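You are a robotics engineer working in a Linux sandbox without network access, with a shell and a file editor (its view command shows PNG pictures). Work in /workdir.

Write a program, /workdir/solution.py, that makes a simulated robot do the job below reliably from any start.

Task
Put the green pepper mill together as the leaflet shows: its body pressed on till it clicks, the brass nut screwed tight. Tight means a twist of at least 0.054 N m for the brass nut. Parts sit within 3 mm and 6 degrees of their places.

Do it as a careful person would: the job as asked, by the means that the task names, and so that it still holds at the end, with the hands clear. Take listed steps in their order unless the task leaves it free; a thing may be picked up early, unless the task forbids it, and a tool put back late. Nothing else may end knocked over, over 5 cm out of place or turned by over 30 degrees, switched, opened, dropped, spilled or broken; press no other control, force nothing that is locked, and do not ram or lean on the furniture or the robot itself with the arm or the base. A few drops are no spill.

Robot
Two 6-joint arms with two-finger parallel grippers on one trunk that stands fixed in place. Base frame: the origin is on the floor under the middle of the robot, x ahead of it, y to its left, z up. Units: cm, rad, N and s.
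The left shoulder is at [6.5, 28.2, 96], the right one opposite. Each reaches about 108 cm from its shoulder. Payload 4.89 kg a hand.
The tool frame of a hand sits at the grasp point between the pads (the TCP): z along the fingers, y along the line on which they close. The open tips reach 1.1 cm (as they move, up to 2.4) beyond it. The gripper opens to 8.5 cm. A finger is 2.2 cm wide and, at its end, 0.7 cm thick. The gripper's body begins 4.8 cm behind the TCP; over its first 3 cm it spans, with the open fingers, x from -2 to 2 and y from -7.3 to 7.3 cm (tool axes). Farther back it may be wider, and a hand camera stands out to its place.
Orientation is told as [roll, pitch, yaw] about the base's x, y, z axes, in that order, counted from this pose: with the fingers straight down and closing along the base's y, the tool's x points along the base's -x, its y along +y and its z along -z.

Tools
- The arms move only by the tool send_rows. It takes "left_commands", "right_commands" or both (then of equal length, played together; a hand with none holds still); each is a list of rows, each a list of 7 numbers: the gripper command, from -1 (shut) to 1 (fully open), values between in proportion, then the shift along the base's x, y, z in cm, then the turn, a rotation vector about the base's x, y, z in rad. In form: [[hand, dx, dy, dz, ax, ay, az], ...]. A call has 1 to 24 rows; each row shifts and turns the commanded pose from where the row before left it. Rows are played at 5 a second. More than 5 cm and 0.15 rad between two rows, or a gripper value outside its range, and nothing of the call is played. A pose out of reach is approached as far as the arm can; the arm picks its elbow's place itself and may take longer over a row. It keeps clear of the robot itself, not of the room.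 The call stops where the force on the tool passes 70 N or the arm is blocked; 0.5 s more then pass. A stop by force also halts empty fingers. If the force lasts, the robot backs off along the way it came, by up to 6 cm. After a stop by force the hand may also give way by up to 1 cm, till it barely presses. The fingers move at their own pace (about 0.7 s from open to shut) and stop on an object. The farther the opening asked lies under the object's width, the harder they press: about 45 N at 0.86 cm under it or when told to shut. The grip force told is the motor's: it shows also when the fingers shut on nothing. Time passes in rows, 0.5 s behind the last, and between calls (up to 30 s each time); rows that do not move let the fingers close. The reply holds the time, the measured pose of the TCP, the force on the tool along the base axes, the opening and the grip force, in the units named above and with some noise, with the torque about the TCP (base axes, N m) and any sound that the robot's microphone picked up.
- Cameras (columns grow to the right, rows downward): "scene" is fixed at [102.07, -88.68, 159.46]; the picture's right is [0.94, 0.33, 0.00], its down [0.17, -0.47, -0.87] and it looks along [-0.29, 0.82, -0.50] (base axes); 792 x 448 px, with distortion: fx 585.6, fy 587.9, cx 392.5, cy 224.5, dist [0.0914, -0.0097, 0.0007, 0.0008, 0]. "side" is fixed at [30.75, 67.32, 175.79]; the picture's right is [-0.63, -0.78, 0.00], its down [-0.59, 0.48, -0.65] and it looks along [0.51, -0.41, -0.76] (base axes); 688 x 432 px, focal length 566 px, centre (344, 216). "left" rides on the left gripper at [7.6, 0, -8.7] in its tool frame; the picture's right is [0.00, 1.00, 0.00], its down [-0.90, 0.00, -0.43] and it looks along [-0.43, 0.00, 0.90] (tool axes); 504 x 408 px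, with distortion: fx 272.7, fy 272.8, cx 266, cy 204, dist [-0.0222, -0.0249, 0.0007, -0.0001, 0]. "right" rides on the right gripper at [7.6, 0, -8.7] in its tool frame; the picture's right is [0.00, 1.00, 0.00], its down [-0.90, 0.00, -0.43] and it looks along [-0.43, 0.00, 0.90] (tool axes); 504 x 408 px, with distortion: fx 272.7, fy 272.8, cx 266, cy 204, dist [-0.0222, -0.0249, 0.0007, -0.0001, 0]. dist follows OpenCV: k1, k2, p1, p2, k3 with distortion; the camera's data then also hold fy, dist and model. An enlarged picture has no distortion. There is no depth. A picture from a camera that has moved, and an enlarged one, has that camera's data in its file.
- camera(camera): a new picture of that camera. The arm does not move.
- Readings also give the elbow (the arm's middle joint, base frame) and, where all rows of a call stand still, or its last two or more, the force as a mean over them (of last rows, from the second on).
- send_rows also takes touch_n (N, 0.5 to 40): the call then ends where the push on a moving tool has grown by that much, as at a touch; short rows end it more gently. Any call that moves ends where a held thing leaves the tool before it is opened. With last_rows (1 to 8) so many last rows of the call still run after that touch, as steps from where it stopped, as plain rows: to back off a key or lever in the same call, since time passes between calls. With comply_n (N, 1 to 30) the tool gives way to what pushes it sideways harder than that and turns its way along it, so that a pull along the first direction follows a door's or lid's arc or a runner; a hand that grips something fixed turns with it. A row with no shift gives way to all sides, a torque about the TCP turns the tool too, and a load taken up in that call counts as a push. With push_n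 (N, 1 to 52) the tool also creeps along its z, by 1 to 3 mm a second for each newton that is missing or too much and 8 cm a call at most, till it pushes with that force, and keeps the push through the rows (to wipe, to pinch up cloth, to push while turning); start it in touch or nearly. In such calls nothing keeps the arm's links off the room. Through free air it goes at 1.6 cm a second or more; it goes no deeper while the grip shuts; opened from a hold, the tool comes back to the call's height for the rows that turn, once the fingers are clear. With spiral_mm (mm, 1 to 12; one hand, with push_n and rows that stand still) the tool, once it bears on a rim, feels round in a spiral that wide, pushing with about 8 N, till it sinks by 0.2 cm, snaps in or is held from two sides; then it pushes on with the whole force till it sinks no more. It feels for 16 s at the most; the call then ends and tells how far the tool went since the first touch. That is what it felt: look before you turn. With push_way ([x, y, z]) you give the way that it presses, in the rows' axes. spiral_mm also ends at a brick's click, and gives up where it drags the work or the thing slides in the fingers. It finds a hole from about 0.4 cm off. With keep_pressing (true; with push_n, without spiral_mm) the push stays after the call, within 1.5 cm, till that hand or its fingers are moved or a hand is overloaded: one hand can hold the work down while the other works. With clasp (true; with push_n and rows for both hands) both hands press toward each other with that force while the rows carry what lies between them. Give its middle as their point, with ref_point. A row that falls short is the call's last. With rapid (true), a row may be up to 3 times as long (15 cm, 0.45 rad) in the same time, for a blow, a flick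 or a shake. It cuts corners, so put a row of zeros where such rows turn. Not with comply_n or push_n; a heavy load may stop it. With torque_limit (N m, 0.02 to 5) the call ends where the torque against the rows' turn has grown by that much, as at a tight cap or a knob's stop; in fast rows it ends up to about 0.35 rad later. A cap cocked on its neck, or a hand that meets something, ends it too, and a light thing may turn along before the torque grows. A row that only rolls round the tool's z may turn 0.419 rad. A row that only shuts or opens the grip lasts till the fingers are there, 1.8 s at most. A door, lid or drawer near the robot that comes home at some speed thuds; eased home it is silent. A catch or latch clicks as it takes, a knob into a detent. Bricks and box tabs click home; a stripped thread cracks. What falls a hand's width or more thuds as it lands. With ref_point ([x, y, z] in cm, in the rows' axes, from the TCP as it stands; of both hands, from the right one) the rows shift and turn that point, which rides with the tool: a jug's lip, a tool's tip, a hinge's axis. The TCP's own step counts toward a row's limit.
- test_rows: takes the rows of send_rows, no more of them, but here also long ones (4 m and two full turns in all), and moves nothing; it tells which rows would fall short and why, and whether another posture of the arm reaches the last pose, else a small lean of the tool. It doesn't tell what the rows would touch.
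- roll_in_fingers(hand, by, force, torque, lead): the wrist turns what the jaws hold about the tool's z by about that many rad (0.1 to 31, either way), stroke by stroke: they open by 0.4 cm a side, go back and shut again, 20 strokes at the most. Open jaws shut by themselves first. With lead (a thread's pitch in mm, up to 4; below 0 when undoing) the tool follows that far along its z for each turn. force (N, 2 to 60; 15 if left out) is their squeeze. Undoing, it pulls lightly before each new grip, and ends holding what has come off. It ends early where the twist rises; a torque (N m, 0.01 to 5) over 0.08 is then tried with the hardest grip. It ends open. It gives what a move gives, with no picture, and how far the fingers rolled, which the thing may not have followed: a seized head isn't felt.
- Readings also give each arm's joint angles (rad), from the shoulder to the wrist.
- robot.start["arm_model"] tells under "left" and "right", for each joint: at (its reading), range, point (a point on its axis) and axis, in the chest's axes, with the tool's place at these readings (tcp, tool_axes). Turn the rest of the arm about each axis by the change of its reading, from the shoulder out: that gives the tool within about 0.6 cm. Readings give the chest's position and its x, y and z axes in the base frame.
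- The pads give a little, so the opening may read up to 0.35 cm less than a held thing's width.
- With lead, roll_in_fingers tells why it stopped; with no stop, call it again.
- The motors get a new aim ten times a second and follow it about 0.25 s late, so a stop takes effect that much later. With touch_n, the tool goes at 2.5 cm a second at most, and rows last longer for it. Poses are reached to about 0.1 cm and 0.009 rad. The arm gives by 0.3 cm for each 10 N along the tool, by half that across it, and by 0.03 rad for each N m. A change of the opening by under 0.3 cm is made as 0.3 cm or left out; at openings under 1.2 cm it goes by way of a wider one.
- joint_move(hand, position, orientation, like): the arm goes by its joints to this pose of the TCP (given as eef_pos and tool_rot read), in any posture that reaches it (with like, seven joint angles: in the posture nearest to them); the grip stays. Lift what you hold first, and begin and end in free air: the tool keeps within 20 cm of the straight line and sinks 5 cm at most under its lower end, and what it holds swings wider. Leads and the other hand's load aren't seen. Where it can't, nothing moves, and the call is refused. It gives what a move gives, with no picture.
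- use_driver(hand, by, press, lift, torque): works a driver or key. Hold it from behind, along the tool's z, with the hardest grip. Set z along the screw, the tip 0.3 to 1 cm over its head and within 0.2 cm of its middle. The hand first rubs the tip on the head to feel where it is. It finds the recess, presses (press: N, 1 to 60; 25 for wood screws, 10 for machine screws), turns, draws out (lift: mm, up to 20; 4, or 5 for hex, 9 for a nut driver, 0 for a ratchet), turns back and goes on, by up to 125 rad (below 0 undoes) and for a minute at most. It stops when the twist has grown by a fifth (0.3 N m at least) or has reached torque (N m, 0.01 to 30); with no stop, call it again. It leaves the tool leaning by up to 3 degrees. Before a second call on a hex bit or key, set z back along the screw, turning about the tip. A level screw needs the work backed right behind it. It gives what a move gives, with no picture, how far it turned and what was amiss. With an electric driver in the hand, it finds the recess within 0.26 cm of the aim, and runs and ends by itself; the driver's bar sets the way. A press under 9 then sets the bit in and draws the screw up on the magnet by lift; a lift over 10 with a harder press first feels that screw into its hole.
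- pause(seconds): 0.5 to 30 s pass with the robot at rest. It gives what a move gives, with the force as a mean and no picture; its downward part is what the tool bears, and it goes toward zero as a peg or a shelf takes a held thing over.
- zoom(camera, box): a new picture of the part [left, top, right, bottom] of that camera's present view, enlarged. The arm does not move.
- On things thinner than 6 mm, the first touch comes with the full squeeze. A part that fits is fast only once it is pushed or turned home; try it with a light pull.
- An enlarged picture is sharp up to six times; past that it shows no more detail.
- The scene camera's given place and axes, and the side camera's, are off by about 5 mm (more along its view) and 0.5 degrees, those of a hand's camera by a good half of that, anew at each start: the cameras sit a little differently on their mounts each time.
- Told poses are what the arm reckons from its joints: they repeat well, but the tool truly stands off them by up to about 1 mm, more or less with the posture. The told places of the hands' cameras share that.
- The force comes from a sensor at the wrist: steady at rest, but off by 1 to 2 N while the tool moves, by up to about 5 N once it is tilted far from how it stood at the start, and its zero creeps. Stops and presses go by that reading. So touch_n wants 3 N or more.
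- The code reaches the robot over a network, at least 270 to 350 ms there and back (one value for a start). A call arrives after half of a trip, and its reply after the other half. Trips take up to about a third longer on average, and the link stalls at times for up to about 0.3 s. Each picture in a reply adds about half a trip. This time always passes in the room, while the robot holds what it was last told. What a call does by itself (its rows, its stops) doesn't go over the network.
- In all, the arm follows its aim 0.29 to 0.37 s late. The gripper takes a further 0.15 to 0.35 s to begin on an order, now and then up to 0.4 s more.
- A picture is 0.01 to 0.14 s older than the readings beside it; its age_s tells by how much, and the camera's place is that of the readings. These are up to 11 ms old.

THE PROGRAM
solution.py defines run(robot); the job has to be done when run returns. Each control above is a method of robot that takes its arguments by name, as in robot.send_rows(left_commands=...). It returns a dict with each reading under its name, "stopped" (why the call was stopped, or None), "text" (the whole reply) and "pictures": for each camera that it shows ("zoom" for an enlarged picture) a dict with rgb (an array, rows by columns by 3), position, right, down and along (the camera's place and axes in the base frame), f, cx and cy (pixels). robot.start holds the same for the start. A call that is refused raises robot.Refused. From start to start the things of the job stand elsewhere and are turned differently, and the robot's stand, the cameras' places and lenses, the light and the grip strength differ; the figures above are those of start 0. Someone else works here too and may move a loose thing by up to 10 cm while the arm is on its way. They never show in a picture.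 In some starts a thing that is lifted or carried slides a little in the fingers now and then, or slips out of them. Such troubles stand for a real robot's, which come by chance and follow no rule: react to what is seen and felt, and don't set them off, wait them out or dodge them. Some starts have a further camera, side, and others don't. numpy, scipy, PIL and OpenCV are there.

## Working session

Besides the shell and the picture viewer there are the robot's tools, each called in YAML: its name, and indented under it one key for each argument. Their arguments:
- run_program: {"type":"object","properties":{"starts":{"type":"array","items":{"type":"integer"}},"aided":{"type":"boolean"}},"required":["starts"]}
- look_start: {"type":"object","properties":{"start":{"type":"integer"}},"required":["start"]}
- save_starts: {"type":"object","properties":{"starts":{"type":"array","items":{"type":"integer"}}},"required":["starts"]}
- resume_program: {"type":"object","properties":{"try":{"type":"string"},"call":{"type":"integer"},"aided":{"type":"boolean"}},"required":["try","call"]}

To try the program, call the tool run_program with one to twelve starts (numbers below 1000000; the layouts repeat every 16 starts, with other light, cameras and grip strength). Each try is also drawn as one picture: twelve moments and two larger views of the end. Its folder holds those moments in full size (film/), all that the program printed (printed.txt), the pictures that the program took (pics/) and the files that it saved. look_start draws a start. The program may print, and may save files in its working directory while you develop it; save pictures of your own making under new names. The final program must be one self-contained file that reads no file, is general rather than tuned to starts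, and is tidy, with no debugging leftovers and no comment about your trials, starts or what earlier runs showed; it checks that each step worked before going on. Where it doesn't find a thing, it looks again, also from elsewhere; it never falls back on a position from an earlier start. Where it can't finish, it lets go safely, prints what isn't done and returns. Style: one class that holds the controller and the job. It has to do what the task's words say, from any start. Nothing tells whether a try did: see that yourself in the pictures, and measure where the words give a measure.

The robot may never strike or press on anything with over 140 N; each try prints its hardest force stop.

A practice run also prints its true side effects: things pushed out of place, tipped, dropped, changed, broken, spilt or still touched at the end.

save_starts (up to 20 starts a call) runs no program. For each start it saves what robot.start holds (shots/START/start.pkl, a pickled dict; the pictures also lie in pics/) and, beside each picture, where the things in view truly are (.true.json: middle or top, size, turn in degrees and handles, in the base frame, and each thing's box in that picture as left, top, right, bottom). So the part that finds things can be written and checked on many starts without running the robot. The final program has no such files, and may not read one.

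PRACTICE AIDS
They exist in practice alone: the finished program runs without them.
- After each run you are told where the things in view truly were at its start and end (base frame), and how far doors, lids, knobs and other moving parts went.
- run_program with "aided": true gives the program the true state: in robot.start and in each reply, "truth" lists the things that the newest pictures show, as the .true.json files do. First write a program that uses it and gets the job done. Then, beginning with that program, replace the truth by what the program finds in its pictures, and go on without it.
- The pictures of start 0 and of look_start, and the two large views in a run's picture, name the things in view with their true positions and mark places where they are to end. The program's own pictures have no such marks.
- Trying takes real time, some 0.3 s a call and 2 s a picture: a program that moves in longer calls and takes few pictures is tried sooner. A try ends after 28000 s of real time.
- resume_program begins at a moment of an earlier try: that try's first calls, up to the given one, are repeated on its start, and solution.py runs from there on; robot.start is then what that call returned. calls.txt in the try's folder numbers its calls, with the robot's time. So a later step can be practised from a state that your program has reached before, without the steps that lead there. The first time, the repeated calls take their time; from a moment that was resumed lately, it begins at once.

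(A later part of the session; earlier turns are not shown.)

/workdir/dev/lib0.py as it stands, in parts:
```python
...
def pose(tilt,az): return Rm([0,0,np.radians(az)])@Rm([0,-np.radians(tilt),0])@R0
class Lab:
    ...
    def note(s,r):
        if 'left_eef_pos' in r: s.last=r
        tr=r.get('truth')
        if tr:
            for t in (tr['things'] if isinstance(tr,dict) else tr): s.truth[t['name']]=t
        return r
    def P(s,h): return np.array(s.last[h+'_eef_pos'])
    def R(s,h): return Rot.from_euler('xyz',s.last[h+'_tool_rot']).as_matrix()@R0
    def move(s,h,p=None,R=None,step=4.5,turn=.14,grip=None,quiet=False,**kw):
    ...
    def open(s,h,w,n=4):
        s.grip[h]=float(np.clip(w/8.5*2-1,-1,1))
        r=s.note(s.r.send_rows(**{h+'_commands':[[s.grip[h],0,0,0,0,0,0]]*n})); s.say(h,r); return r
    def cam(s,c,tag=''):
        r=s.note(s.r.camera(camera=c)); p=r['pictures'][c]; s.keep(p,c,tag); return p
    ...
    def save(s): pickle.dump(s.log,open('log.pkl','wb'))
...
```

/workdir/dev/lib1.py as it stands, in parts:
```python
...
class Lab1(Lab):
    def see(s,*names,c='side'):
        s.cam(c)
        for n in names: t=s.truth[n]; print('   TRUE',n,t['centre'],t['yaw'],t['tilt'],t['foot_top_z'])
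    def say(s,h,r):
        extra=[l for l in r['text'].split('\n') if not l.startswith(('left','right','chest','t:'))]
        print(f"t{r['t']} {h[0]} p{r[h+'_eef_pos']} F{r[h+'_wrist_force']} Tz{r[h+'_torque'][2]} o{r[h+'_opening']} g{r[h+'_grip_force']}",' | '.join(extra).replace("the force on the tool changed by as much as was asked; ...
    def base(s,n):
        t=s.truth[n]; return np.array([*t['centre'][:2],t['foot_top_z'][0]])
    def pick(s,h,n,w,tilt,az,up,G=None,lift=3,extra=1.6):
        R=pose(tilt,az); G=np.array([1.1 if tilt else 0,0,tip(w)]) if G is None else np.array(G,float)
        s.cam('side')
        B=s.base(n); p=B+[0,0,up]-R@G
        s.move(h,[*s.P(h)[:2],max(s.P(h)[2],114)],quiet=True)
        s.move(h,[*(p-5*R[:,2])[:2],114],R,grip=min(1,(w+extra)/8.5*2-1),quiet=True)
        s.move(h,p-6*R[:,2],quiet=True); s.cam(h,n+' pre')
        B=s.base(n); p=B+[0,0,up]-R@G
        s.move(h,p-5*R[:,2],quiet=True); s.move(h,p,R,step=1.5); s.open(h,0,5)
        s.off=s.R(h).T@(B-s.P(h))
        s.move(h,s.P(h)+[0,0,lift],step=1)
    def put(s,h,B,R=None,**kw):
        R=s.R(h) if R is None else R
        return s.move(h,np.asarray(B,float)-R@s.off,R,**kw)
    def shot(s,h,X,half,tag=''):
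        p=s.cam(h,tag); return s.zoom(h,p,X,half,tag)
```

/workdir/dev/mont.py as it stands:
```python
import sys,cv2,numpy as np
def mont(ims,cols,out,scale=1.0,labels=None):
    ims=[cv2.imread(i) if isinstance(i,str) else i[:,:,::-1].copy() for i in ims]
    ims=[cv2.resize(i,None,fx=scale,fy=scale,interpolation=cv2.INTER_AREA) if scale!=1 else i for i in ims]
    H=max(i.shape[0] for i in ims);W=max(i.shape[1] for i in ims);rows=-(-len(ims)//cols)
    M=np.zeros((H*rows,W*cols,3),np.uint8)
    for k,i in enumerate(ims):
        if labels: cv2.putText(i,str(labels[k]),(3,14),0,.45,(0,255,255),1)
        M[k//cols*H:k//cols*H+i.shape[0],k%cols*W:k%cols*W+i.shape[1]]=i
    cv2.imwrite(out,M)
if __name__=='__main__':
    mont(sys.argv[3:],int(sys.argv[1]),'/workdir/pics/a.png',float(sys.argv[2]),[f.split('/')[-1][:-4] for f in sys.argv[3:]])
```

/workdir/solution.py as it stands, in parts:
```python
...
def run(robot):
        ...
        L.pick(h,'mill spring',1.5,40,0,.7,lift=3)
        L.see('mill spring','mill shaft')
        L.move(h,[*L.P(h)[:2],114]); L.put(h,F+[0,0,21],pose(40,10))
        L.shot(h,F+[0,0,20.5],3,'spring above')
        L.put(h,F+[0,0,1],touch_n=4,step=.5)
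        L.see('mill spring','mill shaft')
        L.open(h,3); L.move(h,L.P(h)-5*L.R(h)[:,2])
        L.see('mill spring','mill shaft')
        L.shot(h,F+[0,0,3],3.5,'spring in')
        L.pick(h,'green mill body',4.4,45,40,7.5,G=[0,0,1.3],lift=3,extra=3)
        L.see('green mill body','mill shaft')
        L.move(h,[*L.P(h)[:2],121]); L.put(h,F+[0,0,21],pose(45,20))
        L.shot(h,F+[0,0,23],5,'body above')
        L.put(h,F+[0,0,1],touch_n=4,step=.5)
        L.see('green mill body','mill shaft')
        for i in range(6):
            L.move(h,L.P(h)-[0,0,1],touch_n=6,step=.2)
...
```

resume_program:
  try: "005_start10"
  call: 31
  aided: true

```text
start 10: the program ran to its end; ended at 154 s after 78 calls; force stops 0; side effects: none; picture: runs/006_start10/film.png
truly, at the start (base frame, cm): mill foot middle [63.8, -3.9, 91.3], turned 6.0 degrees; mill shaft middle [79.4, -3.7, 99.7], turned -109.0 degrees; grinding ring middle [62.1, 15.1, 90.9], turned 112.0 degrees; mill spring middle [66.5, -18.5, 91.2], turned 66.0 degrees; shaft guide middle [64.1, 3.9, 91.3], turned 87.0 degrees; green mill top middle [71.9, 13.9, 92.2], turned 121.0 degrees; green mill body middle [80.0, 14.0, 95.6], turned -90.0 degrees; brass nut middle [74.1, 5.2, 90.8], turned -17.0 degrees; leaflet middle [71.4, 42.8, 103.3], turned -88.0 degrees; shaft rack middle [79.4, -3.7, 90.9], turned -109.0 degrees; salt mill nut middle [98.0, 39.0, 108.4], turned to 0.0 degrees (shut 0.0, open 180.0); salt mill head middle [98.0, 39.0, 105.2], turned to 0.0 degrees (shut 0.0, open 360.0)
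truly, at the end (base frame, cm): mill foot middle [69.0, -9.0, 91.3], turned 6.0 degrees; mill shaft middle [69.0, -9.0, 99.6], turned -81.0 degrees; grinding ring middle [61.8, 10.0, 90.9], turned 113.0 degrees; mill spring middle [69.0, -9.0, 94.4], turned 84.0 degrees; shaft guide middle [64.1, 3.9, 91.3], turned 87.0 degrees; green mill top middle [71.9, 13.9, 92.2], turned 121.0 degrees; green mill body middle [69.0, -9.0, 97.3], turned -105.0 degrees; brass nut middle [74.1, 5.2, 90.8], turned -17.0 degrees; shaft rack middle [79.4, -3.7, 90.9], turned -109.0 degrees; dish cloth middle [71.7, -33.2, 90.1], its own corners [[59.6, -20.8, 90.3], [59.1, -44.5, 90.1], [83.0, -45.1, 90.1], [83.5, -21.4, 90.1]], 100% lying open; oven glove middle [95.1, -33.9, 91.4], turned -85.0 degrees; leaflet middle [71.4, 42.8, 103.3], turned -88.0 degrees
truly, parts that move: salt mill nut turns from 0 (shut) to 180 (open) degrees: 0 at the start, 0 to 0 on the way, 0 at the end; salt mill head turns from 0 (shut) to 360 (open) degrees: 0 at the start, 0 to 0 on the way, 0 at the end
0 [90.6, 108.6]
t104.4 r p[68.27, -9.14, 96.49] F[-0.4, -1.0, -0.3] Tz0.04 o3.0 g0.0 
t105.8 r p[65.02, -9.74, 100.3] F[-0.2, -0.9, -0.8] Tz0.01 o3.0 g0.2 
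   TRUE mill spring [69.0, -9.0, 94.4] 76.0 0 [93.2, 95.6]
   TRUE mill shaft [69.0, -9.0, 99.6] -89.0 0 [90.6, 108.6]
t116.5 r p[79.32, 13.42, 98.47] F[-1.3, -0.8, -0.6] Tz-0.05 o7.4 g0.1 
t119.1 r p[79.31, 13.41, 98.45] F[-1.3, -1.0, -0.4] Tz-0.05 o4.51 g37.5 
t120.6 r p[79.35, 13.43, 101.43] F[-0.9, -0.9, -1.8] Tz-0.04 o4.51 g37.4 
   TRUE green mill body [80.1, 14.2, 98.6] -85.0 1 [92.9, 104.3]
   TRUE mill shaft [69.7, -8.6, 99.6] -81.0 5 [90.5, 108.7]
t123.1 r p[79.32, 13.38, 121.0] F[-1.4, -1.1, -1.4] Tz-0.04 o4.51 g37.1 
t125.3 r p[68.15, -9.31, 119.44] F[-1.2, -0.5, -1.4] Tz-0.07 o4.51 g36.6 
t131.9 r p[68.23, -9.26, 107.47] F[-1.1, -0.7, -1.4] Tz-0.02 o4.51 g37.1 
t136.2 r p[68.19, -9.24, 99.93] F[-0.4, -0.4, -0.1] Tz-0.02 o4.32 g37.3 stopped in row 16 (right hand): touch
   TRUE green mill body [69.3, -8.8, 97.4] -105.0 4 [91.6, 103.3]
   TRUE mill shaft [69.0, -9.0, 99.6] -81.0 0 [90.6, 108.6]
t138.2 r p[68.16, -9.25, 99.93] F[-0.1, -0.6, 0.3] Tz-0.04 o4.32 g36.7 stopped in row 4 (right hand): touch
   TRUE green mill body [69.3, -8.8, 97.4] -105.0 4 [91.6, 103.3]
t140.2 r p[68.14, -9.25, 99.91] F[0.1, -0.3, 0.6] Tz-0.02 o4.32 g37.6 stopped in row 4 (right hand): touch
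   TRUE green mill body [69.3, -8.8, 97.4] -105.0 4 [91.6, 103.3]
t142.4 r p[68.1, -9.24, 99.9] F[-0.3, -0.4, 0.8] Tz-0.01 o4.32 g37.2 stopped in row 4 (right hand): touch
   TRUE green mill body [69.3, -8.8, 97.4] -105.0 3 [91.6, 103.2]
t144.4 r p[68.14, -9.25, 99.91] F[-1.0, -0.9, 0.7] Tz-0.04 o4.32 g37.1 stopped in row 4 (right hand): touch
   TRUE green mill body [69.3, -8.8, 97.4] -105.0 4 [91.6, 103.3]
t146.6 r p[68.13, -9.23, 99.9] F[0.1, -0.9, 0.7] Tz-0.03 o4.32 g37.0 stopped in row 4 (right hand): touch
   TRUE green mill body [69.3, -8.8, 97.4] -105.0 4 [91.6, 103.3]
t148.6 r p[68.14, -9.24, 99.91] F[0.0, -0.7, 0.4] Tz-0.01 o4.32 g37.5 stopped in row 4 (right hand): touch
   TRUE green mill body [69.3, -8.8, 97.4] -105.0 4 [91.6, 103.2]
t151.4 r p[68.14, -9.24, 99.92] F[-0.9, -0.7, -0.9] Tz-0.03 o7.99 g0.2 
t152.8 r p[63.52, -10.99, 104.76] F[-0.6, -0.4, -1.3] Tz-0.05 o7.99 g0.0 
   TRUE green mill body [69.0, -9.0, 97.3] -105.0 0 [91.7, 102.9]
   TRUE mill shaft [69.0, -9.0, 99.6] -81.0 0 [90.6, 108.6]
   TRUE mill spring [69.0, -9.0, 94.4] 84.0 0 [93.2, 95.6]
   TRUE mill foot [69.0, -9.0, 91.3] 6.0 0 [90.0, 92.6]
```

```bash
cd /workdir; cut -c1-175 runs/006_start10/printed.txt | head -27; python3 dev/mont.py 3 1 $(ls runs/006_start10/pics/*zoom.png|tail -6) 
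```

```text
   TRUE mill foot [69.0, -9.0, 91.3] 6.0 0 [90.0, 92.6]
t57.0 r p[61.57, 14.84, 93.22] F[-0.7, -1.0, -0.4] Tz0.01 o5.21 g0.0 
t60.0 r p[61.56, 14.82, 93.19] F[-0.7, -1.0, -0.6] Tz0.03 o0.0 g29.7 
t61.6 r p[61.54, 14.81, 96.17] F[-0.6, -0.9, -0.9] Tz0.01 o0.0 g29.5 
   TRUE grinding ring [61.8, 10.0, 90.9] 113.0 0 [90.0, 91.8]
   TRUE mill shaft [69.1, -9.0, 99.6] -89.0 0 [90.6, 108.6]
t63.9 r p[61.56, 14.8, 114.04] F[-0.5, -0.8, -1.2] Tz-0.01 o0.0 g29.2 
t66.0 r p[68.35, -9.11, 114.26] F[-0.7, -1.1, -0.7] Tz0.0 o0.0 g29.0 
t69.4 r p[68.36, -9.08, 111.15] F[-0.3, -1.3, 0.4] Tz0.03 o0.0 g29.1 stopped in row 9 (right hand): touch
   TRUE grinding ring [61.8, 10.0, 90.9] 113.0 0 [90.0, 91.8]
   TRUE mill shaft [69.1, -9.0, 99.6] -89.0 0 [90.5, 108.6]
t72.3 r p[68.35, -9.09, 111.1] F[-0.4, -1.4, -0.8] Tz0.05 o4.81 g0.1 
t73.7 r p[65.24, -9.63, 114.93] F[-0.4, -1.0, -0.7] Tz0.0 o4.81 g0.1 
   TRUE grinding ring [61.8, 10.0, 90.9] 113.0 0 [90.0, 91.8]
   TRUE mill shaft [69.0, -9.0, 99.6] -89.0 0 [90.6, 108.6]
t83.5 r p[65.8, -18.54, 93.3] F[-0.9, -1.0, -0.3] Tz0.02 o3.08 g0.0 
t86.0 r p[65.78, -18.54, 93.29] F[-0.9, -0.9, -0.2] Tz0.02 o1.4 g37.9 
t87.6 r p[65.74, -18.54, 96.35] F[-0.7, -1.1, -1.4] Tz0.0 o1.4 g37.6 
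   TRUE mill spring [66.5, -18.5, 94.3] 66.0 0 [93.1, 95.5]
   TRUE mill shaft [69.0, -9.0, 99.6] -89.0 0 [90.6, 108.6]
t89.9 r p[65.77, -18.55, 113.98] F[-0.4, -0.8, -1.2] Tz-0.01 o1.4 g38.1 
t91.4 r p[68.24, -9.11, 114.28] F[-0.4, -1.2, -0.9] Tz0.02 o1.4 g37.6 
t98.2 r p[68.25, -9.15, 102.27] F[-0.4, -1.3, -0.4] Tz0.04 o1.4 g37.4 
t101.8 r p[68.26, -9.14, 96.49] F[-0.2, -0.7, 0.4] Tz0.02 o1.4 g38.0 stopped in row 14 (right hand): touch
   TRUE mill spring [69.0, -9.0, 94.4] 76.0 0 [93.2, 95.6]
   TRUE mill shaft [69.0, -9.0, 99.6] -89.0 0 [90.6, 108.6]
t104.4 r p[68.27, -9.14, 96.49] F[-0.4, -1.0, -0.3] Tz0.04 o3.0 g0.0 
```

View /workdir/pics/a.png

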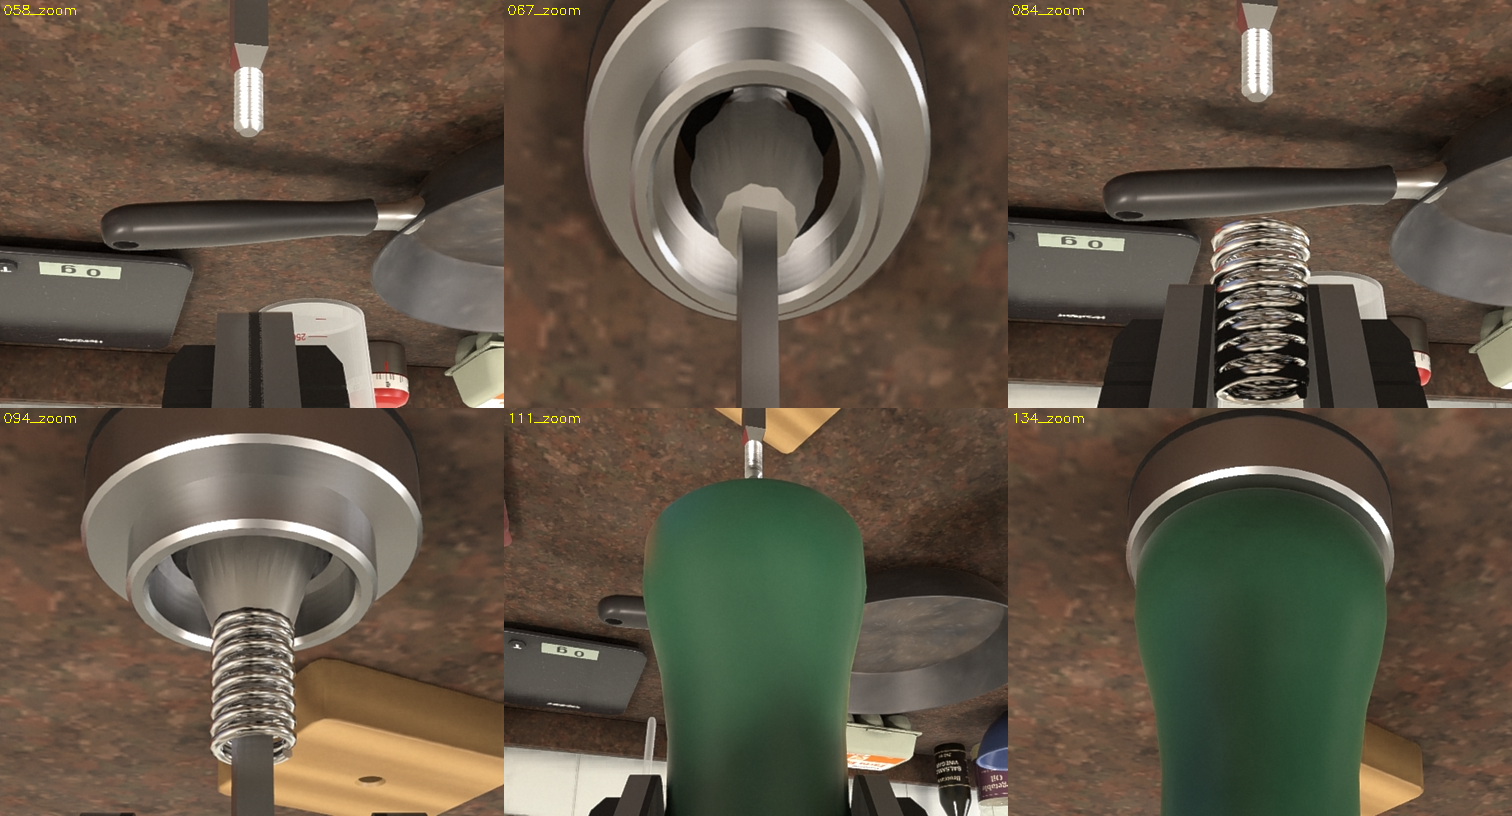

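```bash
cd /workdir; python3 - <<'E'
import pickle,sys
sys.path.insert(0,'dev')
from mont import mont
log=pickle.load(open('runs/006_start10/log.pkl','rb'))
for q in log[:5]: print(q['cam'],q['tag'],q['arm_right'][0],q['truth']['grinding ring']['centre'])
mont([log[2]['rgb'],log[3]['rgb']],2,'pics/a.png')
E
sed -n 32,42p runs/006_start10/calls.txt
```

```text
side  [ 65.1   -9.06 104.28] [62.1, 15.1, 90.9]
side  [ 65.1   -9.06 104.28] [62.1, 15.1, 90.9]
right grinding ring pre [58.   13.19 97.75] [62.1, 15.1, 90.9]
side  [61.54 14.81 96.17] [61.8, 10.0, 90.9]
right ring above [ 68.35  -9.11 114.26] [61.8, 10.0, 90.9]
32 46.8 s camera
33 47.3 s camera
34 49.7 s send_rows
35 51.8 s send_rows
36 53.6 s send_rows
37 53.9 s camera
38 55.2 s send_rows
39 57.0 s send_rows
40 60.0 s send_rows
41 61.6 s send_rows
42 61.9 s camera
```

View /workdir/pics/a.png

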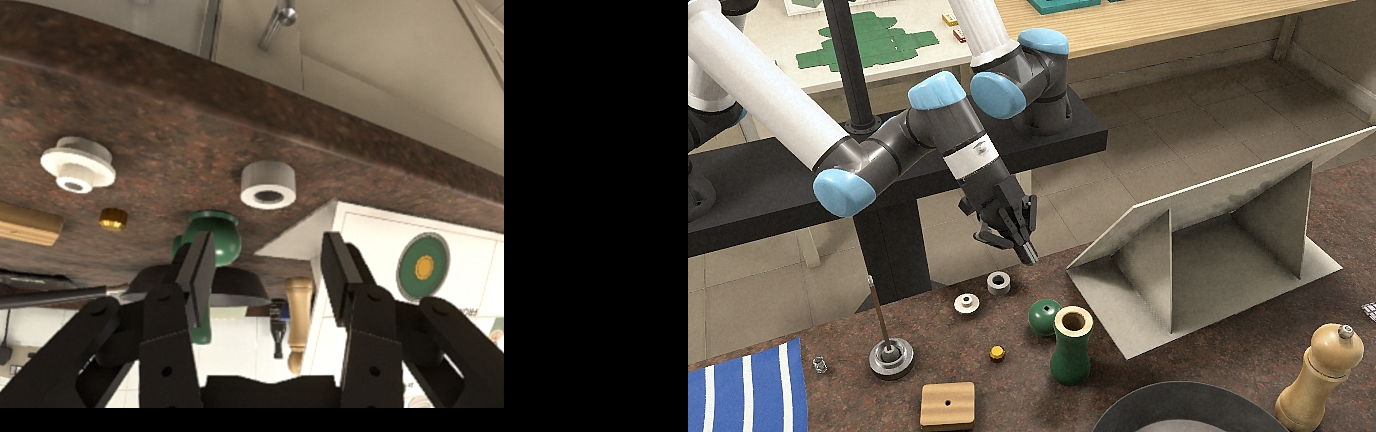

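```bash
cd /workdir; python3 - <<'E'
s=open('dev/lib1.py').read()
s=s.replace("""        s.move(h,p-5*R[:,2],quiet=True); s.move(h,p,R,step=1.5); s.open(h,0,5)
""","""        s.move(h,p-5*R[:,2],quiet=True); s.move(h,p,R,step=1.5); s.cam(h,n+' at')
        if np.linalg.norm(s.base(n)-B)>.5:
            print('MOVED'); return s.pick(h,n,w,tilt,az,up,G,lift,extra)
        s.open(h,0,5)
""")
open('dev/lib1.py','w').write(s)
E
cat > dev/e4.py <<'E'
def run(robot):
    L=Lab1(robot)
    try:
        h='right'
        L.see('mill foot'); F=L.base('mill foot')
        L.pick(h,'grinding ring',3.6,40,10,.7,lift=3)
        L.move(h,[*L.P(h)[:2],114],quiet=True); L.put(h,F+[0,0,21],pose(40,10))
        L.shot(h,F+[0,0,20],3.2,'ring above')
        L.put(h,F+[0,0,1],touch_n=4,step=.5)
        L.see('grinding ring','mill shaft')
        L.open(h,4.8); L.move(h,L.P(h)-5*L.R(h)[:,2])
        L.see('grinding ring','mill shaft')
        L.shot(h,F+[0,0,2],3.5,'ring in')
        L.pick(h,'mill spring',1.5,40,0,.7,lift=3)
        L.move(h,[*L.P(h)[:2],114],quiet=True); L.put(h,F+[0,0,21],pose(40,10))
        L.put(h,F+[0,0,1],touch_n=4,step=.5)
        L.open(h,3); L.move(h,L.P(h)-5*L.R(h)[:,2])
        L.see('mill spring','mill shaft')
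        L.shot(h,F+[0,0,3],3.5,'spring in')
        L.move(h,[55,-12,115]); L.move(h,[45,-35,120])
        h='left'
        L.move(h,[50,15,120])
        L.pick(h,'green mill body',4.4,45,15,6.6,G=[0,0,1.3],lift=3,extra=3)
        L.see('green mill body','mill shaft')
        L.move(h,[*L.P(h)[:2],121]); L.put(h,F+[0,0,21],pose(45,-20))
        L.put(h,F+[0,0,1],touch_n=4,step=.5)
        L.see('green mill body','mill shaft')
        L.shot(h,F+[0,0,2.5],4,'body before press')
        for i in range(12):
            L.move(h,L.P(h)*[1,1,1]-[0,0,.15*(i+1)],step=.3)
            L.see('green mill body')
            if L.last[h+'_wrist_force'][2]>40 or 'click' in L.last['text']: break
            L.move(h,L.P(h)+[0,0,.05],step=.3,quiet=True)
        L.open(h,8); L.move(h,L.P(h)-7*L.R(h)[:,2])
        L.see('green mill body','mill shaft','mill spring','mill foot','grinding ring')
        L.shot(h,F+[0,0,3],4.5,'body on')
    finally: L.save()
E
cat dev/lib0.py dev/lib1.py dev/e4.py > solution.py
```

```text
(no output)
```

resume_program:
  try: "005_start10"
  call: 31
  aided: true

```text
start 10: the program ran to its end; ended at 200 s after 108 calls; force stops 0; side effects: none; picture: runs/007_start10/film.png
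truly, at the start (base frame, cm): mill foot middle [63.8, -3.9, 91.3], turned 6.0 degrees; mill shaft middle [79.4, -3.7, 99.7], turned -109.0 degrees; grinding ring middle [62.1, 15.1, 90.9], turned 112.0 degrees; mill spring middle [66.5, -18.5, 91.2], turned 66.0 degrees; shaft guide middle [64.1, 3.9, 91.3], turned 87.0 degrees; green mill top middle [71.9, 13.9, 92.2], turned 121.0 degrees; green mill body middle [80.0, 14.0, 95.6], turned -90.0 degrees; brass nut middle [74.1, 5.2, 90.8], turned -17.0 degrees; leaflet middle [71.4, 42.8, 103.3], turned -88.0 degrees; shaft rack middle [79.4, -3.7, 90.9], turned -109.0 degrees; salt mill nut middle [98.0, 39.0, 108.4], turned to 0.0 degrees (shut 0.0, open 180.0); salt mill head middle [98.0, 39.0, 105.2], turned to 0.0 degrees (shut 0.0, open 360.0)
truly, at the end (base frame, cm): mill foot middle [69.0, -9.0, 91.3], turned 6.0 degrees; mill shaft middle [69.0, -9.0, 99.6], turned -89.0 degrees; shaft guide middle [64.1, 3.9, 91.3], turned 87.0 degrees; green mill top middle [71.9, 13.9, 92.2], turned 121.0 degrees; green mill body middle [69.0, -9.0, 97.2], turned -128.0 degrees; brass nut middle [74.1, 5.2, 90.8], turned -17.0 degrees; shaft rack middle [79.4, -3.7, 90.9], turned -109.0 degrees; dish cloth middle [71.7, -33.2, 90.1], its own corners [[59.6, -20.8, 90.3], [59.1, -44.5, 90.1], [83.0, -45.1, 90.1], [83.5, -21.4, 90.1]], 100% lying open; oven glove middle [95.1, -33.9, 91.4], turned -85.0 degrees
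truly, parts that move: salt mill nut turns from 0 (shut) to 180 (open) degrees: 0 at the start, 0 to 0 on the way, 0 at the end; salt mill head turns from 0 (shut) to 360 (open) degrees: 0 at the start, 0 to 0 on the way, 0 at the end
.4] -89.0 17 [92.1, 104.8]
   TRUE mill shaft [69.1, -9.0, 99.6] -89.0 0 [90.6, 108.6]
t145.2 l p[79.11, 13.77, 121.03] F[1.7, 0.1, -2.4] Tz0.02 o4.24 g37.6 
t147.4 l p[68.24, -8.76, 118.48] F[1.4, -0.2, -2.3] Tz-0.01 o4.24 g37.6 
t153.2 l p[68.26, -8.72, 106.53] F[1.7, -0.7, -1.5] Tz0.03 o4.24 g37.5 
t156.4 l p[68.23, -8.79, 101.63] F[1.5, -0.3, -0.6] Tz-0.02 o4.24 g36.9 stopped in row 12 (left hand): touch
   TRUE green mill body [68.9, -9.1, 99.6] -124.0 13 [93.3, 105.8]
   TRUE mill shaft [69.2, -9.0, 99.6] -90.0 1 [90.5, 108.6]
t159.0 l p[68.23, -8.78, 101.62] F[1.9, -0.3, 0.7] Tz-0.02 o4.24 g38.2 
   TRUE green mill body [68.9, -9.1, 99.5] -124.0 13 [93.3, 105.8]
t161.8 l p[68.21, -8.78, 101.59] F[1.7, -0.3, 4.3] Tz-0.01 o4.24 g37.9 
   TRUE green mill body [68.9, -9.1, 99.5] -124.0 13 [93.3, 105.7]
t164.8 l p[68.18, -8.79, 101.5] F[1.3, 0.1, 9.7] Tz-0.02 o4.24 g37.3 
   TRUE green mill body [69.1, -9.1, 99.4] -124.0 9 [93.3, 105.5]
t167.8 l p[68.18, -8.75, 101.28] F[0.1, 0.5, 15.1] Tz-0.03 o4.21 g38.0 
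   TRUE green mill body [69.2, -9.2, 99.3] -125.0 7 [93.4, 105.3]
t171.0 l p[68.29, -8.76, 99.52] F[3.4, 0.1, -2.0] Tz0.04 o4.08 g35.0 
   TRUE green mill body [69.4, -9.2, 97.8] -128.0 5 [91.9, 103.7]
t174.5 l p[68.23, -8.75, 99.08] F[1.2, 0.0, 5.2] Tz0.09 o4.08 g35.5 
   TRUE green mill body [69.4, -9.2, 97.4] -128.0 5 [91.5, 103.3]
t177.9 l p[68.05, -8.72, 98.97] F[-3.1, 3.9, 19.7] Tz0.08 o4.08 g35.0 
   TRUE green mill body [69.2, -9.2, 97.3] -128.0 3 [91.6, 103.1]
t182.2 l p[68.13, -8.63, 98.02] F[-2.8, 5.6, 23.2] Tz-0.03 o4.08 g36.7 heard: snap
   TRUE green mill body [69.0, -9.0, 97.2] -128.0 0 [91.6, 102.8]
t186.9 l p[68.18, -8.7, 97.4] F[1.6, 4.5, 35.4] Tz-0.03 o4.35 g37.9 
   TRUE green mill body [69.0, -9.0, 97.2] -128.0 0 [91.6, 102.8]
t190.4 l p[68.23, -8.67, 96.0] F[3.8, 3.0, 35.6] Tz0.01 o5.08 g37.6 
   TRUE green mill body [69.0, -9.0, 97.2] -128.0 0 [91.6, 102.8]
t194.3 l p[68.21, -8.75, 95.62] F[2.7, 1.2, 56.7] Tz-0.11 o5.32 g37.6 
   TRUE green mill body [69.0, -9.0, 97.2] -128.0 0 [91.6, 102.8]
t197.0 l p[68.25, -8.74, 92.19] F[1.9, -0.4, -1.9] Tz-0.02 o7.99 g0.0 
t198.4 l p[63.55, -7.03, 97.11] F[1.8, -0.3, -2.0] Tz-0.02 o7.99 g0.0 
   TRUE green mill body [69.0, -9.0, 97.2] -128.0 0 [91.6, 102.8]
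   TRUE mill shaft [69.0, -9.0, 99.6] -89.0 0 [90.6, 108.6]
   TRUE mill spring [69.0, -9.0, 94.4] 76.0 0 [93.2, 95.6]
   TRUE mill foot [69.0, -9.0, 91.3] 6.0 0 [90.0, 92.6]
   TRUE grinding ring [69.0, -9.0, 92.5] 117.0 0 [91.6, 93.4]
```

```bash
cd /workdir; cut -c1-175 runs/007_start10/printed.txt | head -29; python3 dev/mont.py 3 1 $(ls runs/007_start10/pics/*zoom.png|tail -5); tail -22 runs/007_start10/calls.txt | tr '\n' ';'
```

```text
   TRUE mill foot [69.0, -9.0, 91.3] 6.0 0 [90.0, 92.6]
t56.9 r p[61.46, 15.02, 93.45] F[-1.5, -0.3, 5.1] Tz0.0 o5.21 g0.7 
MOVED
t66.6 r p[61.34, 9.81, 93.17] F[-0.7, -1.0, -0.8] Tz0.03 o5.21 g0.0 
t69.6 r p[61.33, 9.79, 93.16] F[-0.6, -1.2, -0.6] Tz0.05 o3.51 g37.1 
t71.2 r p[61.34, 9.76, 96.18] F[-0.9, -1.3, -1.4] Tz0.05 o3.51 g37.6 
t74.9 r p[68.34, -9.09, 114.21] F[-0.6, -1.1, -1.2] Tz0.01 o3.51 g37.6 
t81.6 r p[68.36, -9.07, 102.42] F[-0.8, -1.2, -0.9] Tz0.04 o3.51 g37.8 
t85.6 r p[68.36, -9.08, 95.56] F[-1.2, -2.2, -1.2] Tz-0.01 o3.51 g37.4 stopped in row 16 (right hand): touch
   TRUE grinding ring [69.1, -8.9, 93.3] 112.0 0 [92.4, 94.2]
   TRUE mill shaft [69.1, -9.0, 99.6] -89.0 0 [90.6, 108.6]
t88.4 r p[68.37, -9.06, 95.64] F[-0.7, -1.3, -0.6] Tz0.02 o4.81 g0.1 
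t89.9 r p[65.15, -9.6, 99.39] F[0.0, -0.9, -1.0] Tz0.0 o4.81 g0.1 
   TRUE grinding ring [69.0, -9.0, 92.9] 118.0 14 [91.5, 94.2]
   TRUE mill shaft [69.1, -9.0, 99.6] -89.0 0 [90.6, 108.6]
t100.1 r p[65.77, -18.45, 93.29] F[-0.5, -1.0, -0.2] Tz0.03 o3.08 g0.0 
t103.1 r p[65.76, -18.45, 93.29] F[-0.4, -1.1, -0.3] Tz0.04 o1.4 g37.8 
t104.7 r p[65.77, -18.47, 96.25] F[-0.1, -0.9, -1.1] Tz-0.01 o1.4 g38.5 
t108.0 r p[68.38, -9.06, 114.31] F[-0.5, -0.9, -0.9] Tz0.0 o1.4 g37.1 
t113.8 r p[68.37, -9.1, 102.61] F[-0.7, -0.9, -0.5] Tz0.02 o1.4 g37.1 
t117.6 r p[68.37, -9.09, 96.52] F[-0.3, -1.0, 0.0] Tz0.05 o1.4 g37.4 stopped in row 15 (right hand): touch
t119.9 r p[68.37, -9.1, 96.52] F[-0.4, -1.2, -0.6] Tz0.05 o3.0 g0.0 
t121.3 r p[65.18, -9.61, 100.29] F[-0.2, -0.9, -0.7] Tz0.0 o3.0 g0.2 
   TRUE mill spring [69.1, -8.9, 94.4] 77.0 0 [93.2, 95.6]
   TRUE mill shaft [69.1, -9.0, 99.6] -89.0 0 [90.6, 108.6]
t124.6 r p[54.95, -12.05, 115.01] F[-0.2, -0.7, -0.8] Tz-0.02 o3.0 g0.1 
t127.0 r p[45.02, -34.92, 119.98] F[-0.4, -0.7, -0.7] Tz-0.01 o3.0 g0.1 
t129.5 l p[49.95, 14.95, 120.02] F[0.4, 0.1, -0.1] Tz0.0 o8.53 g0.1 
t138.2 l p[79.15, 13.73, 97.57] F[1.5, -0.2, -0.8] Tz0.04 o7.45 g0.1 
118 174.5 s send_rows;119 174.9 s camera;120 176.2 s send_rows;121 177.9 s send_rows;122 178.2 s camera;123 179.6 s send_rows;124 182.2 s send_rows;125 182.5 s camera;126 183.9 s send_rows;127 186.9 s send_rows;128 187.2 s camera;129 188.5 s send_rows;130 190.4 s send_rows;131 190.8 s camera;132 192.1 s send_rows;133 194.3 s send_rows;134 194.7 s camera;135 197.0 s send_rows;136 198.4 s send_rows;137 198.7 s camera;138 199.2 s camera;139 199.6 s zoom;
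```

View /workdir/pics/a.png

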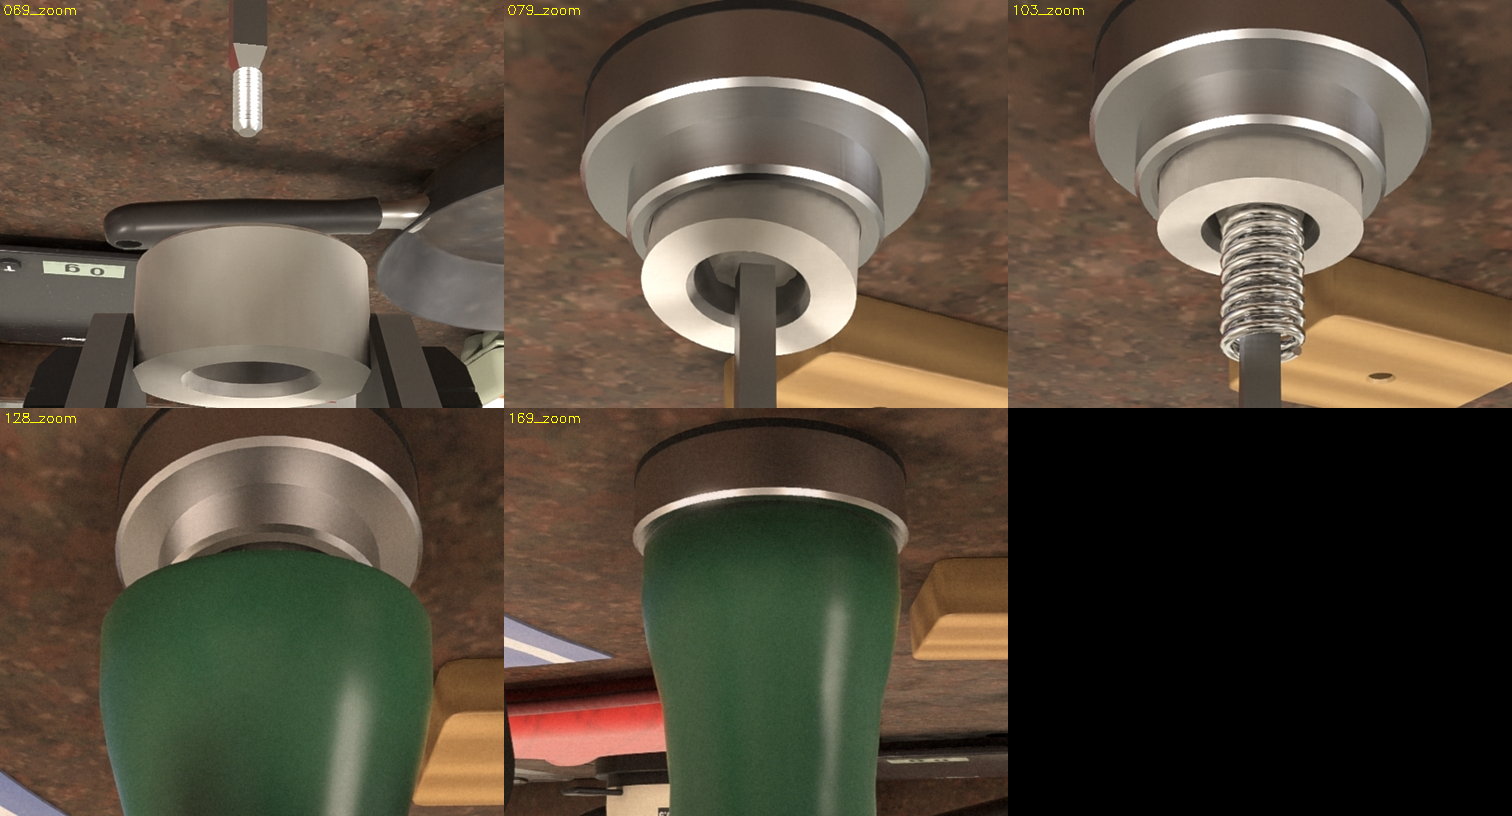

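```bash
cd /workdir; sed -n 30,33p runs/007_start10/printed.txt | cut -c1-150; cat > dev/e5.py <<'E'
def run(robot):
    L=Lab1(robot)
    try:
        h='left'
        L.see('mill foot'); F=L.base('mill foot')
        L.move(h,L.P(h)+[-5,3,18])
        L.pick(h,'shaft guide',1.8,0,0,1.65,lift=3)
        L.see('shaft guide')
        L.move(h,[*L.P(h)[:2],114],quiet=True); L.put(h,F+[0,0,21],pose(0,-20))
        L.shot(h,F+[0,0,20],3.2,'guide above')
        L.put(h,F+[0,0,11],touch_n=4,step=.5)
        L.see('shaft guide','mill shaft')
        L.open(h,3.5); L.move(h,L.P(h)+[0,0,10])
        L.see('shaft guide','mill shaft')
        L.shot(h,F+[0,0,15],3.5,'guide in')
        L.pick(h,'green mill top',5.5,0,20,.8,lift=3,extra=2)
        L.see('green mill top')
        L.move(h,[*L.P(h)[:2],115],quiet=True); L.put(h,F+[0,0,20],pose(0,-30))
        L.see('green mill top','mill shaft')
        L.shot(h,F+[0,0,22],3.5,'top above')
        for z in (17,16,15,14,12.5):
            r=L.put(h,F+[0,0,z],touch_n=5,step=.5)
            L.see('green mill top','mill shaft')
            if r['stopped']: break
        L.shot(h,F+[0,0,16],3.5,'top down')
        L.open(h,7.5); L.move(h,L.P(h)+[0,0,8])
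        L.see('green mill top','mill shaft','shaft guide')
        L.shot(h,F+[0,0,16],3.5,'top on')
    finally: L.save()
E
cat dev/lib0.py dev/lib1.py dev/e5.py > solution.py
```

```text
t141.2 l p[79.15, 13.74, 97.52] F[1.4, -0.2, -0.4] Tz0.06 o4.16 g37.4 
t142.8 l p[79.16, 13.76, 100.49] F[1.6, 0.0, -2.1] Tz0.02 o4.24 g25.9 
   TRUE green mill body [79.7, 13.9, 98.4] -89.0 17 [92.1, 104.8]
   TRUE mill shaft [69.1, -9.0, 99.6] -89.0 0 [90.6, 108.6]
```

resume_program:
  try: "007_start10"
  call: 139
  aided: true

```text
start 10: the program ran to its end; ended at 264 s after 53 calls; force stops 1, the hardest at 76 N; side effects: none; picture: runs/008_start10/film.png
truly, at the start (base frame, cm): mill foot middle [63.8, -3.9, 91.3], turned 6.0 degrees; mill shaft middle [79.4, -3.7, 99.7], turned -109.0 degrees; grinding ring middle [62.1, 15.1, 90.9], turned 112.0 degrees; mill spring middle [66.5, -18.5, 91.2], turned 66.0 degrees; shaft guide middle [64.1, 3.9, 91.3], turned 87.0 degrees; green mill top middle [71.9, 13.9, 92.2], turned 121.0 degrees; green mill body middle [80.0, 14.0, 95.6], turned -90.0 degrees; brass nut middle [74.1, 5.2, 90.8], turned -17.0 degrees; leaflet middle [71.4, 42.8, 103.3], turned -88.0 degrees; shaft rack middle [79.4, -3.7, 90.9], turned -109.0 degrees; salt mill nut middle [98.0, 39.0, 108.4], turned to 0.0 degrees (shut 0.0, open 180.0); salt mill head middle [98.0, 39.0, 105.2], turned to 0.0 degrees (shut 0.0, open 360.0)
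truly, at the end (base frame, cm): mill foot middle [69.0, -9.0, 91.3], turned 6.0 degrees; mill shaft middle [69.0, -9.0, 99.6], turned -91.0 degrees; green mill top middle [69.0, -9.0, 105.3], turned 87.0 degrees; green mill body middle [69.0, -9.0, 97.2], turned -127.0 degrees; brass nut middle [74.1, 5.2, 90.8], turned -17.0 degrees; shaft rack middle [79.4, -3.7, 90.9], turned -109.0 degrees; dish cloth middle [71.7, -33.2, 90.1], its own corners [[59.6, -20.8, 90.3], [59.1, -44.5, 90.1], [83.0, -45.1, 90.1], [83.5, -21.4, 90.1]], 100% lying open; oven glove middle [95.1, -33.9, 91.4], turned -85.0 degrees
truly, parts that move: salt mill nut turns from 0 (shut) to 180 (open) degrees: 0 at the start, 0 to 0 on the way, 0 at the end; salt mill head turns from 0 (shut) to 360 (open) degrees: 0 at the start, 0 to 0 on the way, 0 at the end
 TRUE shaft guide [64.1, 3.9, 94.2] 87.0 0 [92.9, 95.5]
t219.9 l p[68.74, -8.58, 115.15] F[0.4, 0.4, 0.2] Tz0.0 o1.81 g37.8 stops so far: 1, the hardest at 76 N
t226.0 l p[68.94, -8.94, 105.74] F[1.2, 0.2, 0.3] Tz0.0 o1.81 g37.7 stops so far: 1, the hardest at 76 N | stopped in row 21 (left hand): touch
   TRUE shaft guide [69.0, -9.0, 102.9] 67.0 0 [101.6, 104.1]
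   TRUE mill shaft [69.0, -9.0, 99.6] -90.0 0 [90.6, 108.6]
t228.8 l p[68.94, -8.94, 105.74] F[1.3, 0.2, 0.1] Tz0.0 o3.48 g0.1 stops so far: 1, the hardest at 76 N
t230.4 l p[68.87, -8.93, 114.8] F[1.1, 0.6, -0.1] Tz0.0 o3.48 g0.1 stops so far: 1, the hardest at 76 N
   TRUE shaft guide [69.0, -9.0, 102.9] 67.0 0 [101.6, 104.1]
   TRUE mill shaft [69.0, -9.0, 99.6] -90.0 0 [90.6, 108.6]
t240.8 l p[71.95, 13.93, 92.83] F[0.2, 0.0, 0.5] Tz-0.01 o7.48 g0.1 stops so far: 1, the hardest at 76 N
t243.8 l p[71.94, 13.93, 92.88] F[0.3, -0.5, 0.6] Tz-0.01 o5.37 g37.5 stops so far: 1, the hardest at 76 N
t245.3 l p[71.95, 13.92, 95.89] F[0.6, -0.4, -0.8] Tz-0.02 o5.37 g37.8 stops so far: 1, the hardest at 76 N
   TRUE green mill top [71.9, 13.9, 95.2] 121.0 0 [93.0, 97.4]
t250.1 l p[69.05, -9.08, 112.85] F[0.7, 0.3, -0.1] Tz-0.01 o5.37 g38.0 stops so far: 1, the hardest at 76 N
   TRUE green mill top [69.0, -9.1, 112.1] 71.0 0 [109.9, 114.4]
   TRUE mill shaft [69.0, -9.0, 99.6] -90.0 0 [90.6, 108.6]
t253.6 l p[69.08, -9.0, 109.92] F[0.9, 0.4, -0.1] Tz0.01 o5.37 g37.9 stops so far: 1, the hardest at 76 N
   TRUE green mill top [69.0, -9.0, 109.2] 71.0 0 [107.0, 111.4]
   TRUE mill shaft [69.0, -9.0, 99.6] -90.0 0 [90.6, 108.6]
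t255.6 l p[69.08, -9.0, 108.88] F[1.2, 0.1, -0.2] Tz0.0 o5.37 g37.1 stops so far: 1, the hardest at 76 N
   TRUE green mill top [69.0, -9.0, 108.2] 71.0 0 [106.0, 110.4]
   TRUE mill shaft [69.0, -9.0, 99.6] -90.0 0 [90.6, 108.6]
t257.6 l p[68.98, -9.05, 108.46] F[1.4, 0.3, 0.3] Tz0.01 o5.37 g37.5 stops so far: 1, the hardest at 76 N | stopped in row 3 (left hand): touch
   TRUE green mill top [68.9, -9.1, 107.8] 71.0 0 [105.6, 110.0]
   TRUE mill shaft [69.0, -9.0, 99.6] -91.0 0 [90.5, 108.6]
t261.3 l p[68.98, -9.05, 108.46] F[1.5, 0.2, 0.0] Tz0.01 o7.53 g0.0 stops so far: 1, the hardest at 76 N
t262.7 l p[69.0, -8.95, 114.4] F[0.9, 0.5, -0.5] Tz-0.01 o7.53 g0.0 stops so far: 1, the hardest at 76 N
   TRUE green mill top [69.0, -9.0, 105.3] 87.0 0 [103.1, 107.5]
   TRUE mill shaft [69.0, -9.0, 99.6] -91.0 0 [90.5, 108.6]
   TRUE shaft guide [69.0, -9.0, 102.9] 67.0 0 [101.6, 104.1]
```

```bash
cd /workdir; cut -c1-220 runs/008_start10/printed.txt | head -7; python3 dev/mont.py 3 1 $(ls runs/008_start10/pics/*zoom.png|tail -5); tail -1 runs/008_start10/calls.txt | tr '\n' ';'; python3 - <<'E'
import pickle,sys
sys.path.insert(0,'dev')
from mont import mont
log=pickle.load(open('runs/008_start10/log.pkl','rb'))
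mont([q['rgb'] for q in log if q['tag'] in('shaft guide pre',)]+[q['rgb'] for q in log[1:] if q['rgb'].shape[1]==504 and 'dist' not in q],3,'pics/a.png')
E
```

```text
   TRUE mill foot [69.0, -9.0, 91.3] 6.0 0 [90.0, 92.6]
t202.3 l p[58.65, -4.04, 118.45] F[1.6, -0.7, -1.4] Tz0.03 o8.48 g0.1 stops so far: 1, the hardest at 76 N
t211.3 l p[64.09, 3.89, 94.1] F[0.7, -0.1, 0.2] Tz0.0 o3.4 g0.0 stops so far: 1, the hardest at 76 N
t214.3 l p[64.08, 3.89, 94.12] F[0.6, -0.2, 1.1] Tz0.0 o1.81 g38.0 stops so far: 1, the hardest at 76 N
t215.9 l p[64.05, 3.9, 97.1] F[0.4, 0.2, -0.5] Tz-0.01 o1.81 g37.5 stops so far: 1, the hardest at 76 N
   TRUE shaft guide [64.1, 3.9, 94.2] 87.0 0 [92.9, 95.5]
t219.9 l p[68.74, -8.58, 115.15] F[0.4, 0.4, 0.2] Tz0.0 o1.81 g37.8 stops so far: 1, the hardest at 76 N
192 263.9 s zoom;
```

View /workdir/pics/a.png

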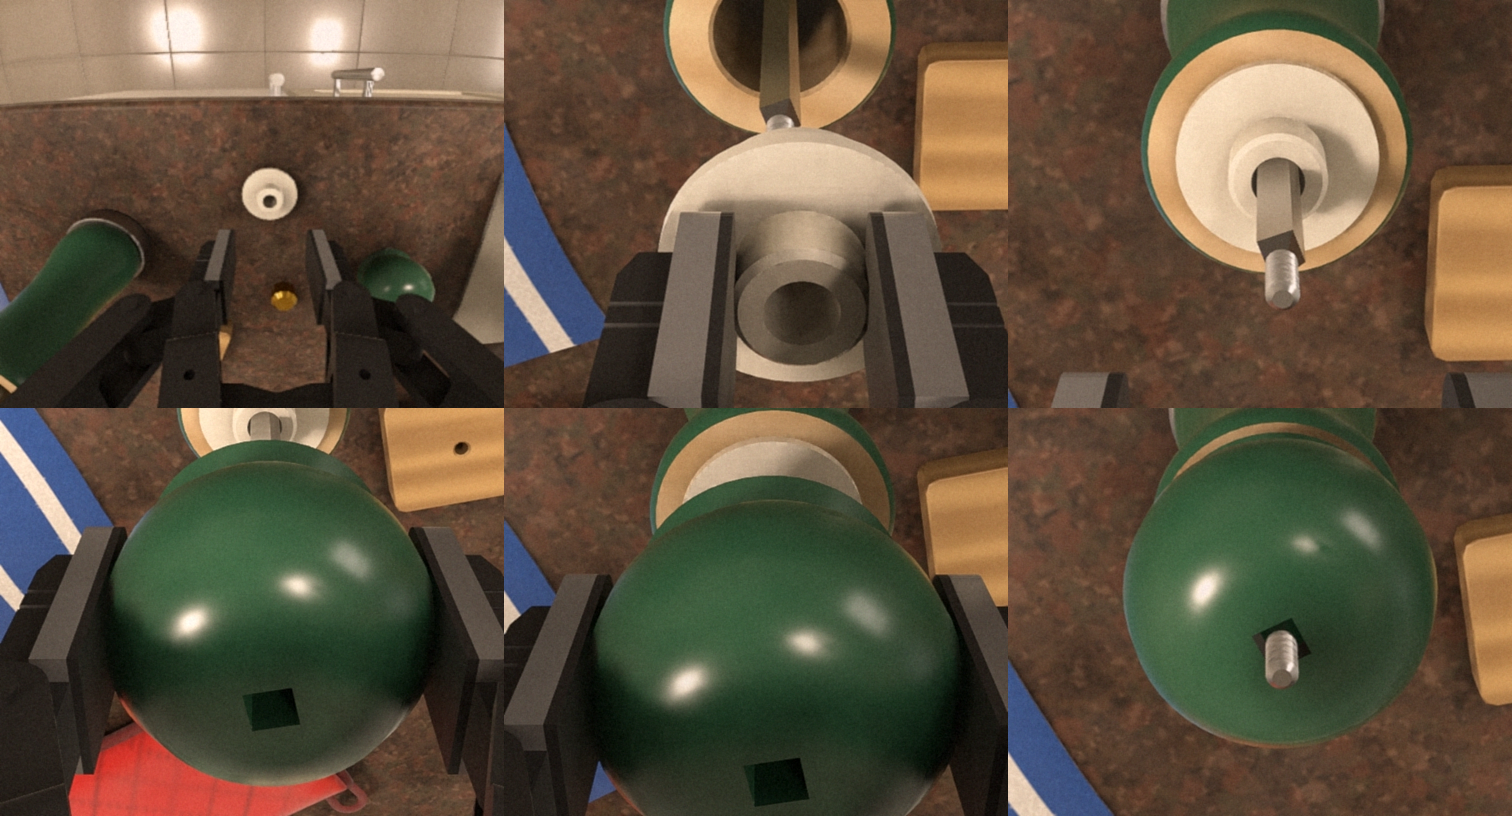

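```bash
cd /workdir; cat > dev/e6.py <<'E'
def run(robot):
    L=Lab1(robot)
    try:
        h='left'
        L.see('mill foot'); F=L.base('mill foot')
        L.pick(h,'brass nut',2.2,0,0,.3,lift=3,extra=2)
        L.see('brass nut')
        L.move(h,[*L.P(h)[:2],115],quiet=True); L.put(h,F+[0,0,21],pose(0,-20))
        L.shot(h,F+[0,0,20],3,'nut above')
        g='right'; R=pose(85,35); G=F+[0,0,15.3]
        L.move(g,G-12*R[:,2],R,grip=1); L.move(g,G-1.2*R[:,2],step=1.5); L.open(g,0,5)
        L.see('green mill top','mill shaft','mill foot')
        r=L.put(h,F+[0,0,16.5],touch_n=3,step=.3)
        L.see('brass nut','mill shaft')
        L.shot(g,F+[0,0,18],2.2,'nut on')
        for k in range(3):
            r=L.note(robot.roll_in_fingers(hand=h,by=12.,force=15,torque=.07,lead=1.0)); L.say(h,r); print([k for k in r if not k.startswith(('left','right'))])
            L.see('brass nut','mill shaft','green mill top')
            L.shot(g,F+[0,0,18],2.2,'nut on')
    finally: L.save()
E
cat dev/lib0.py dev/lib1.py dev/e6.py > solution.py
```

```text
(no output)
```

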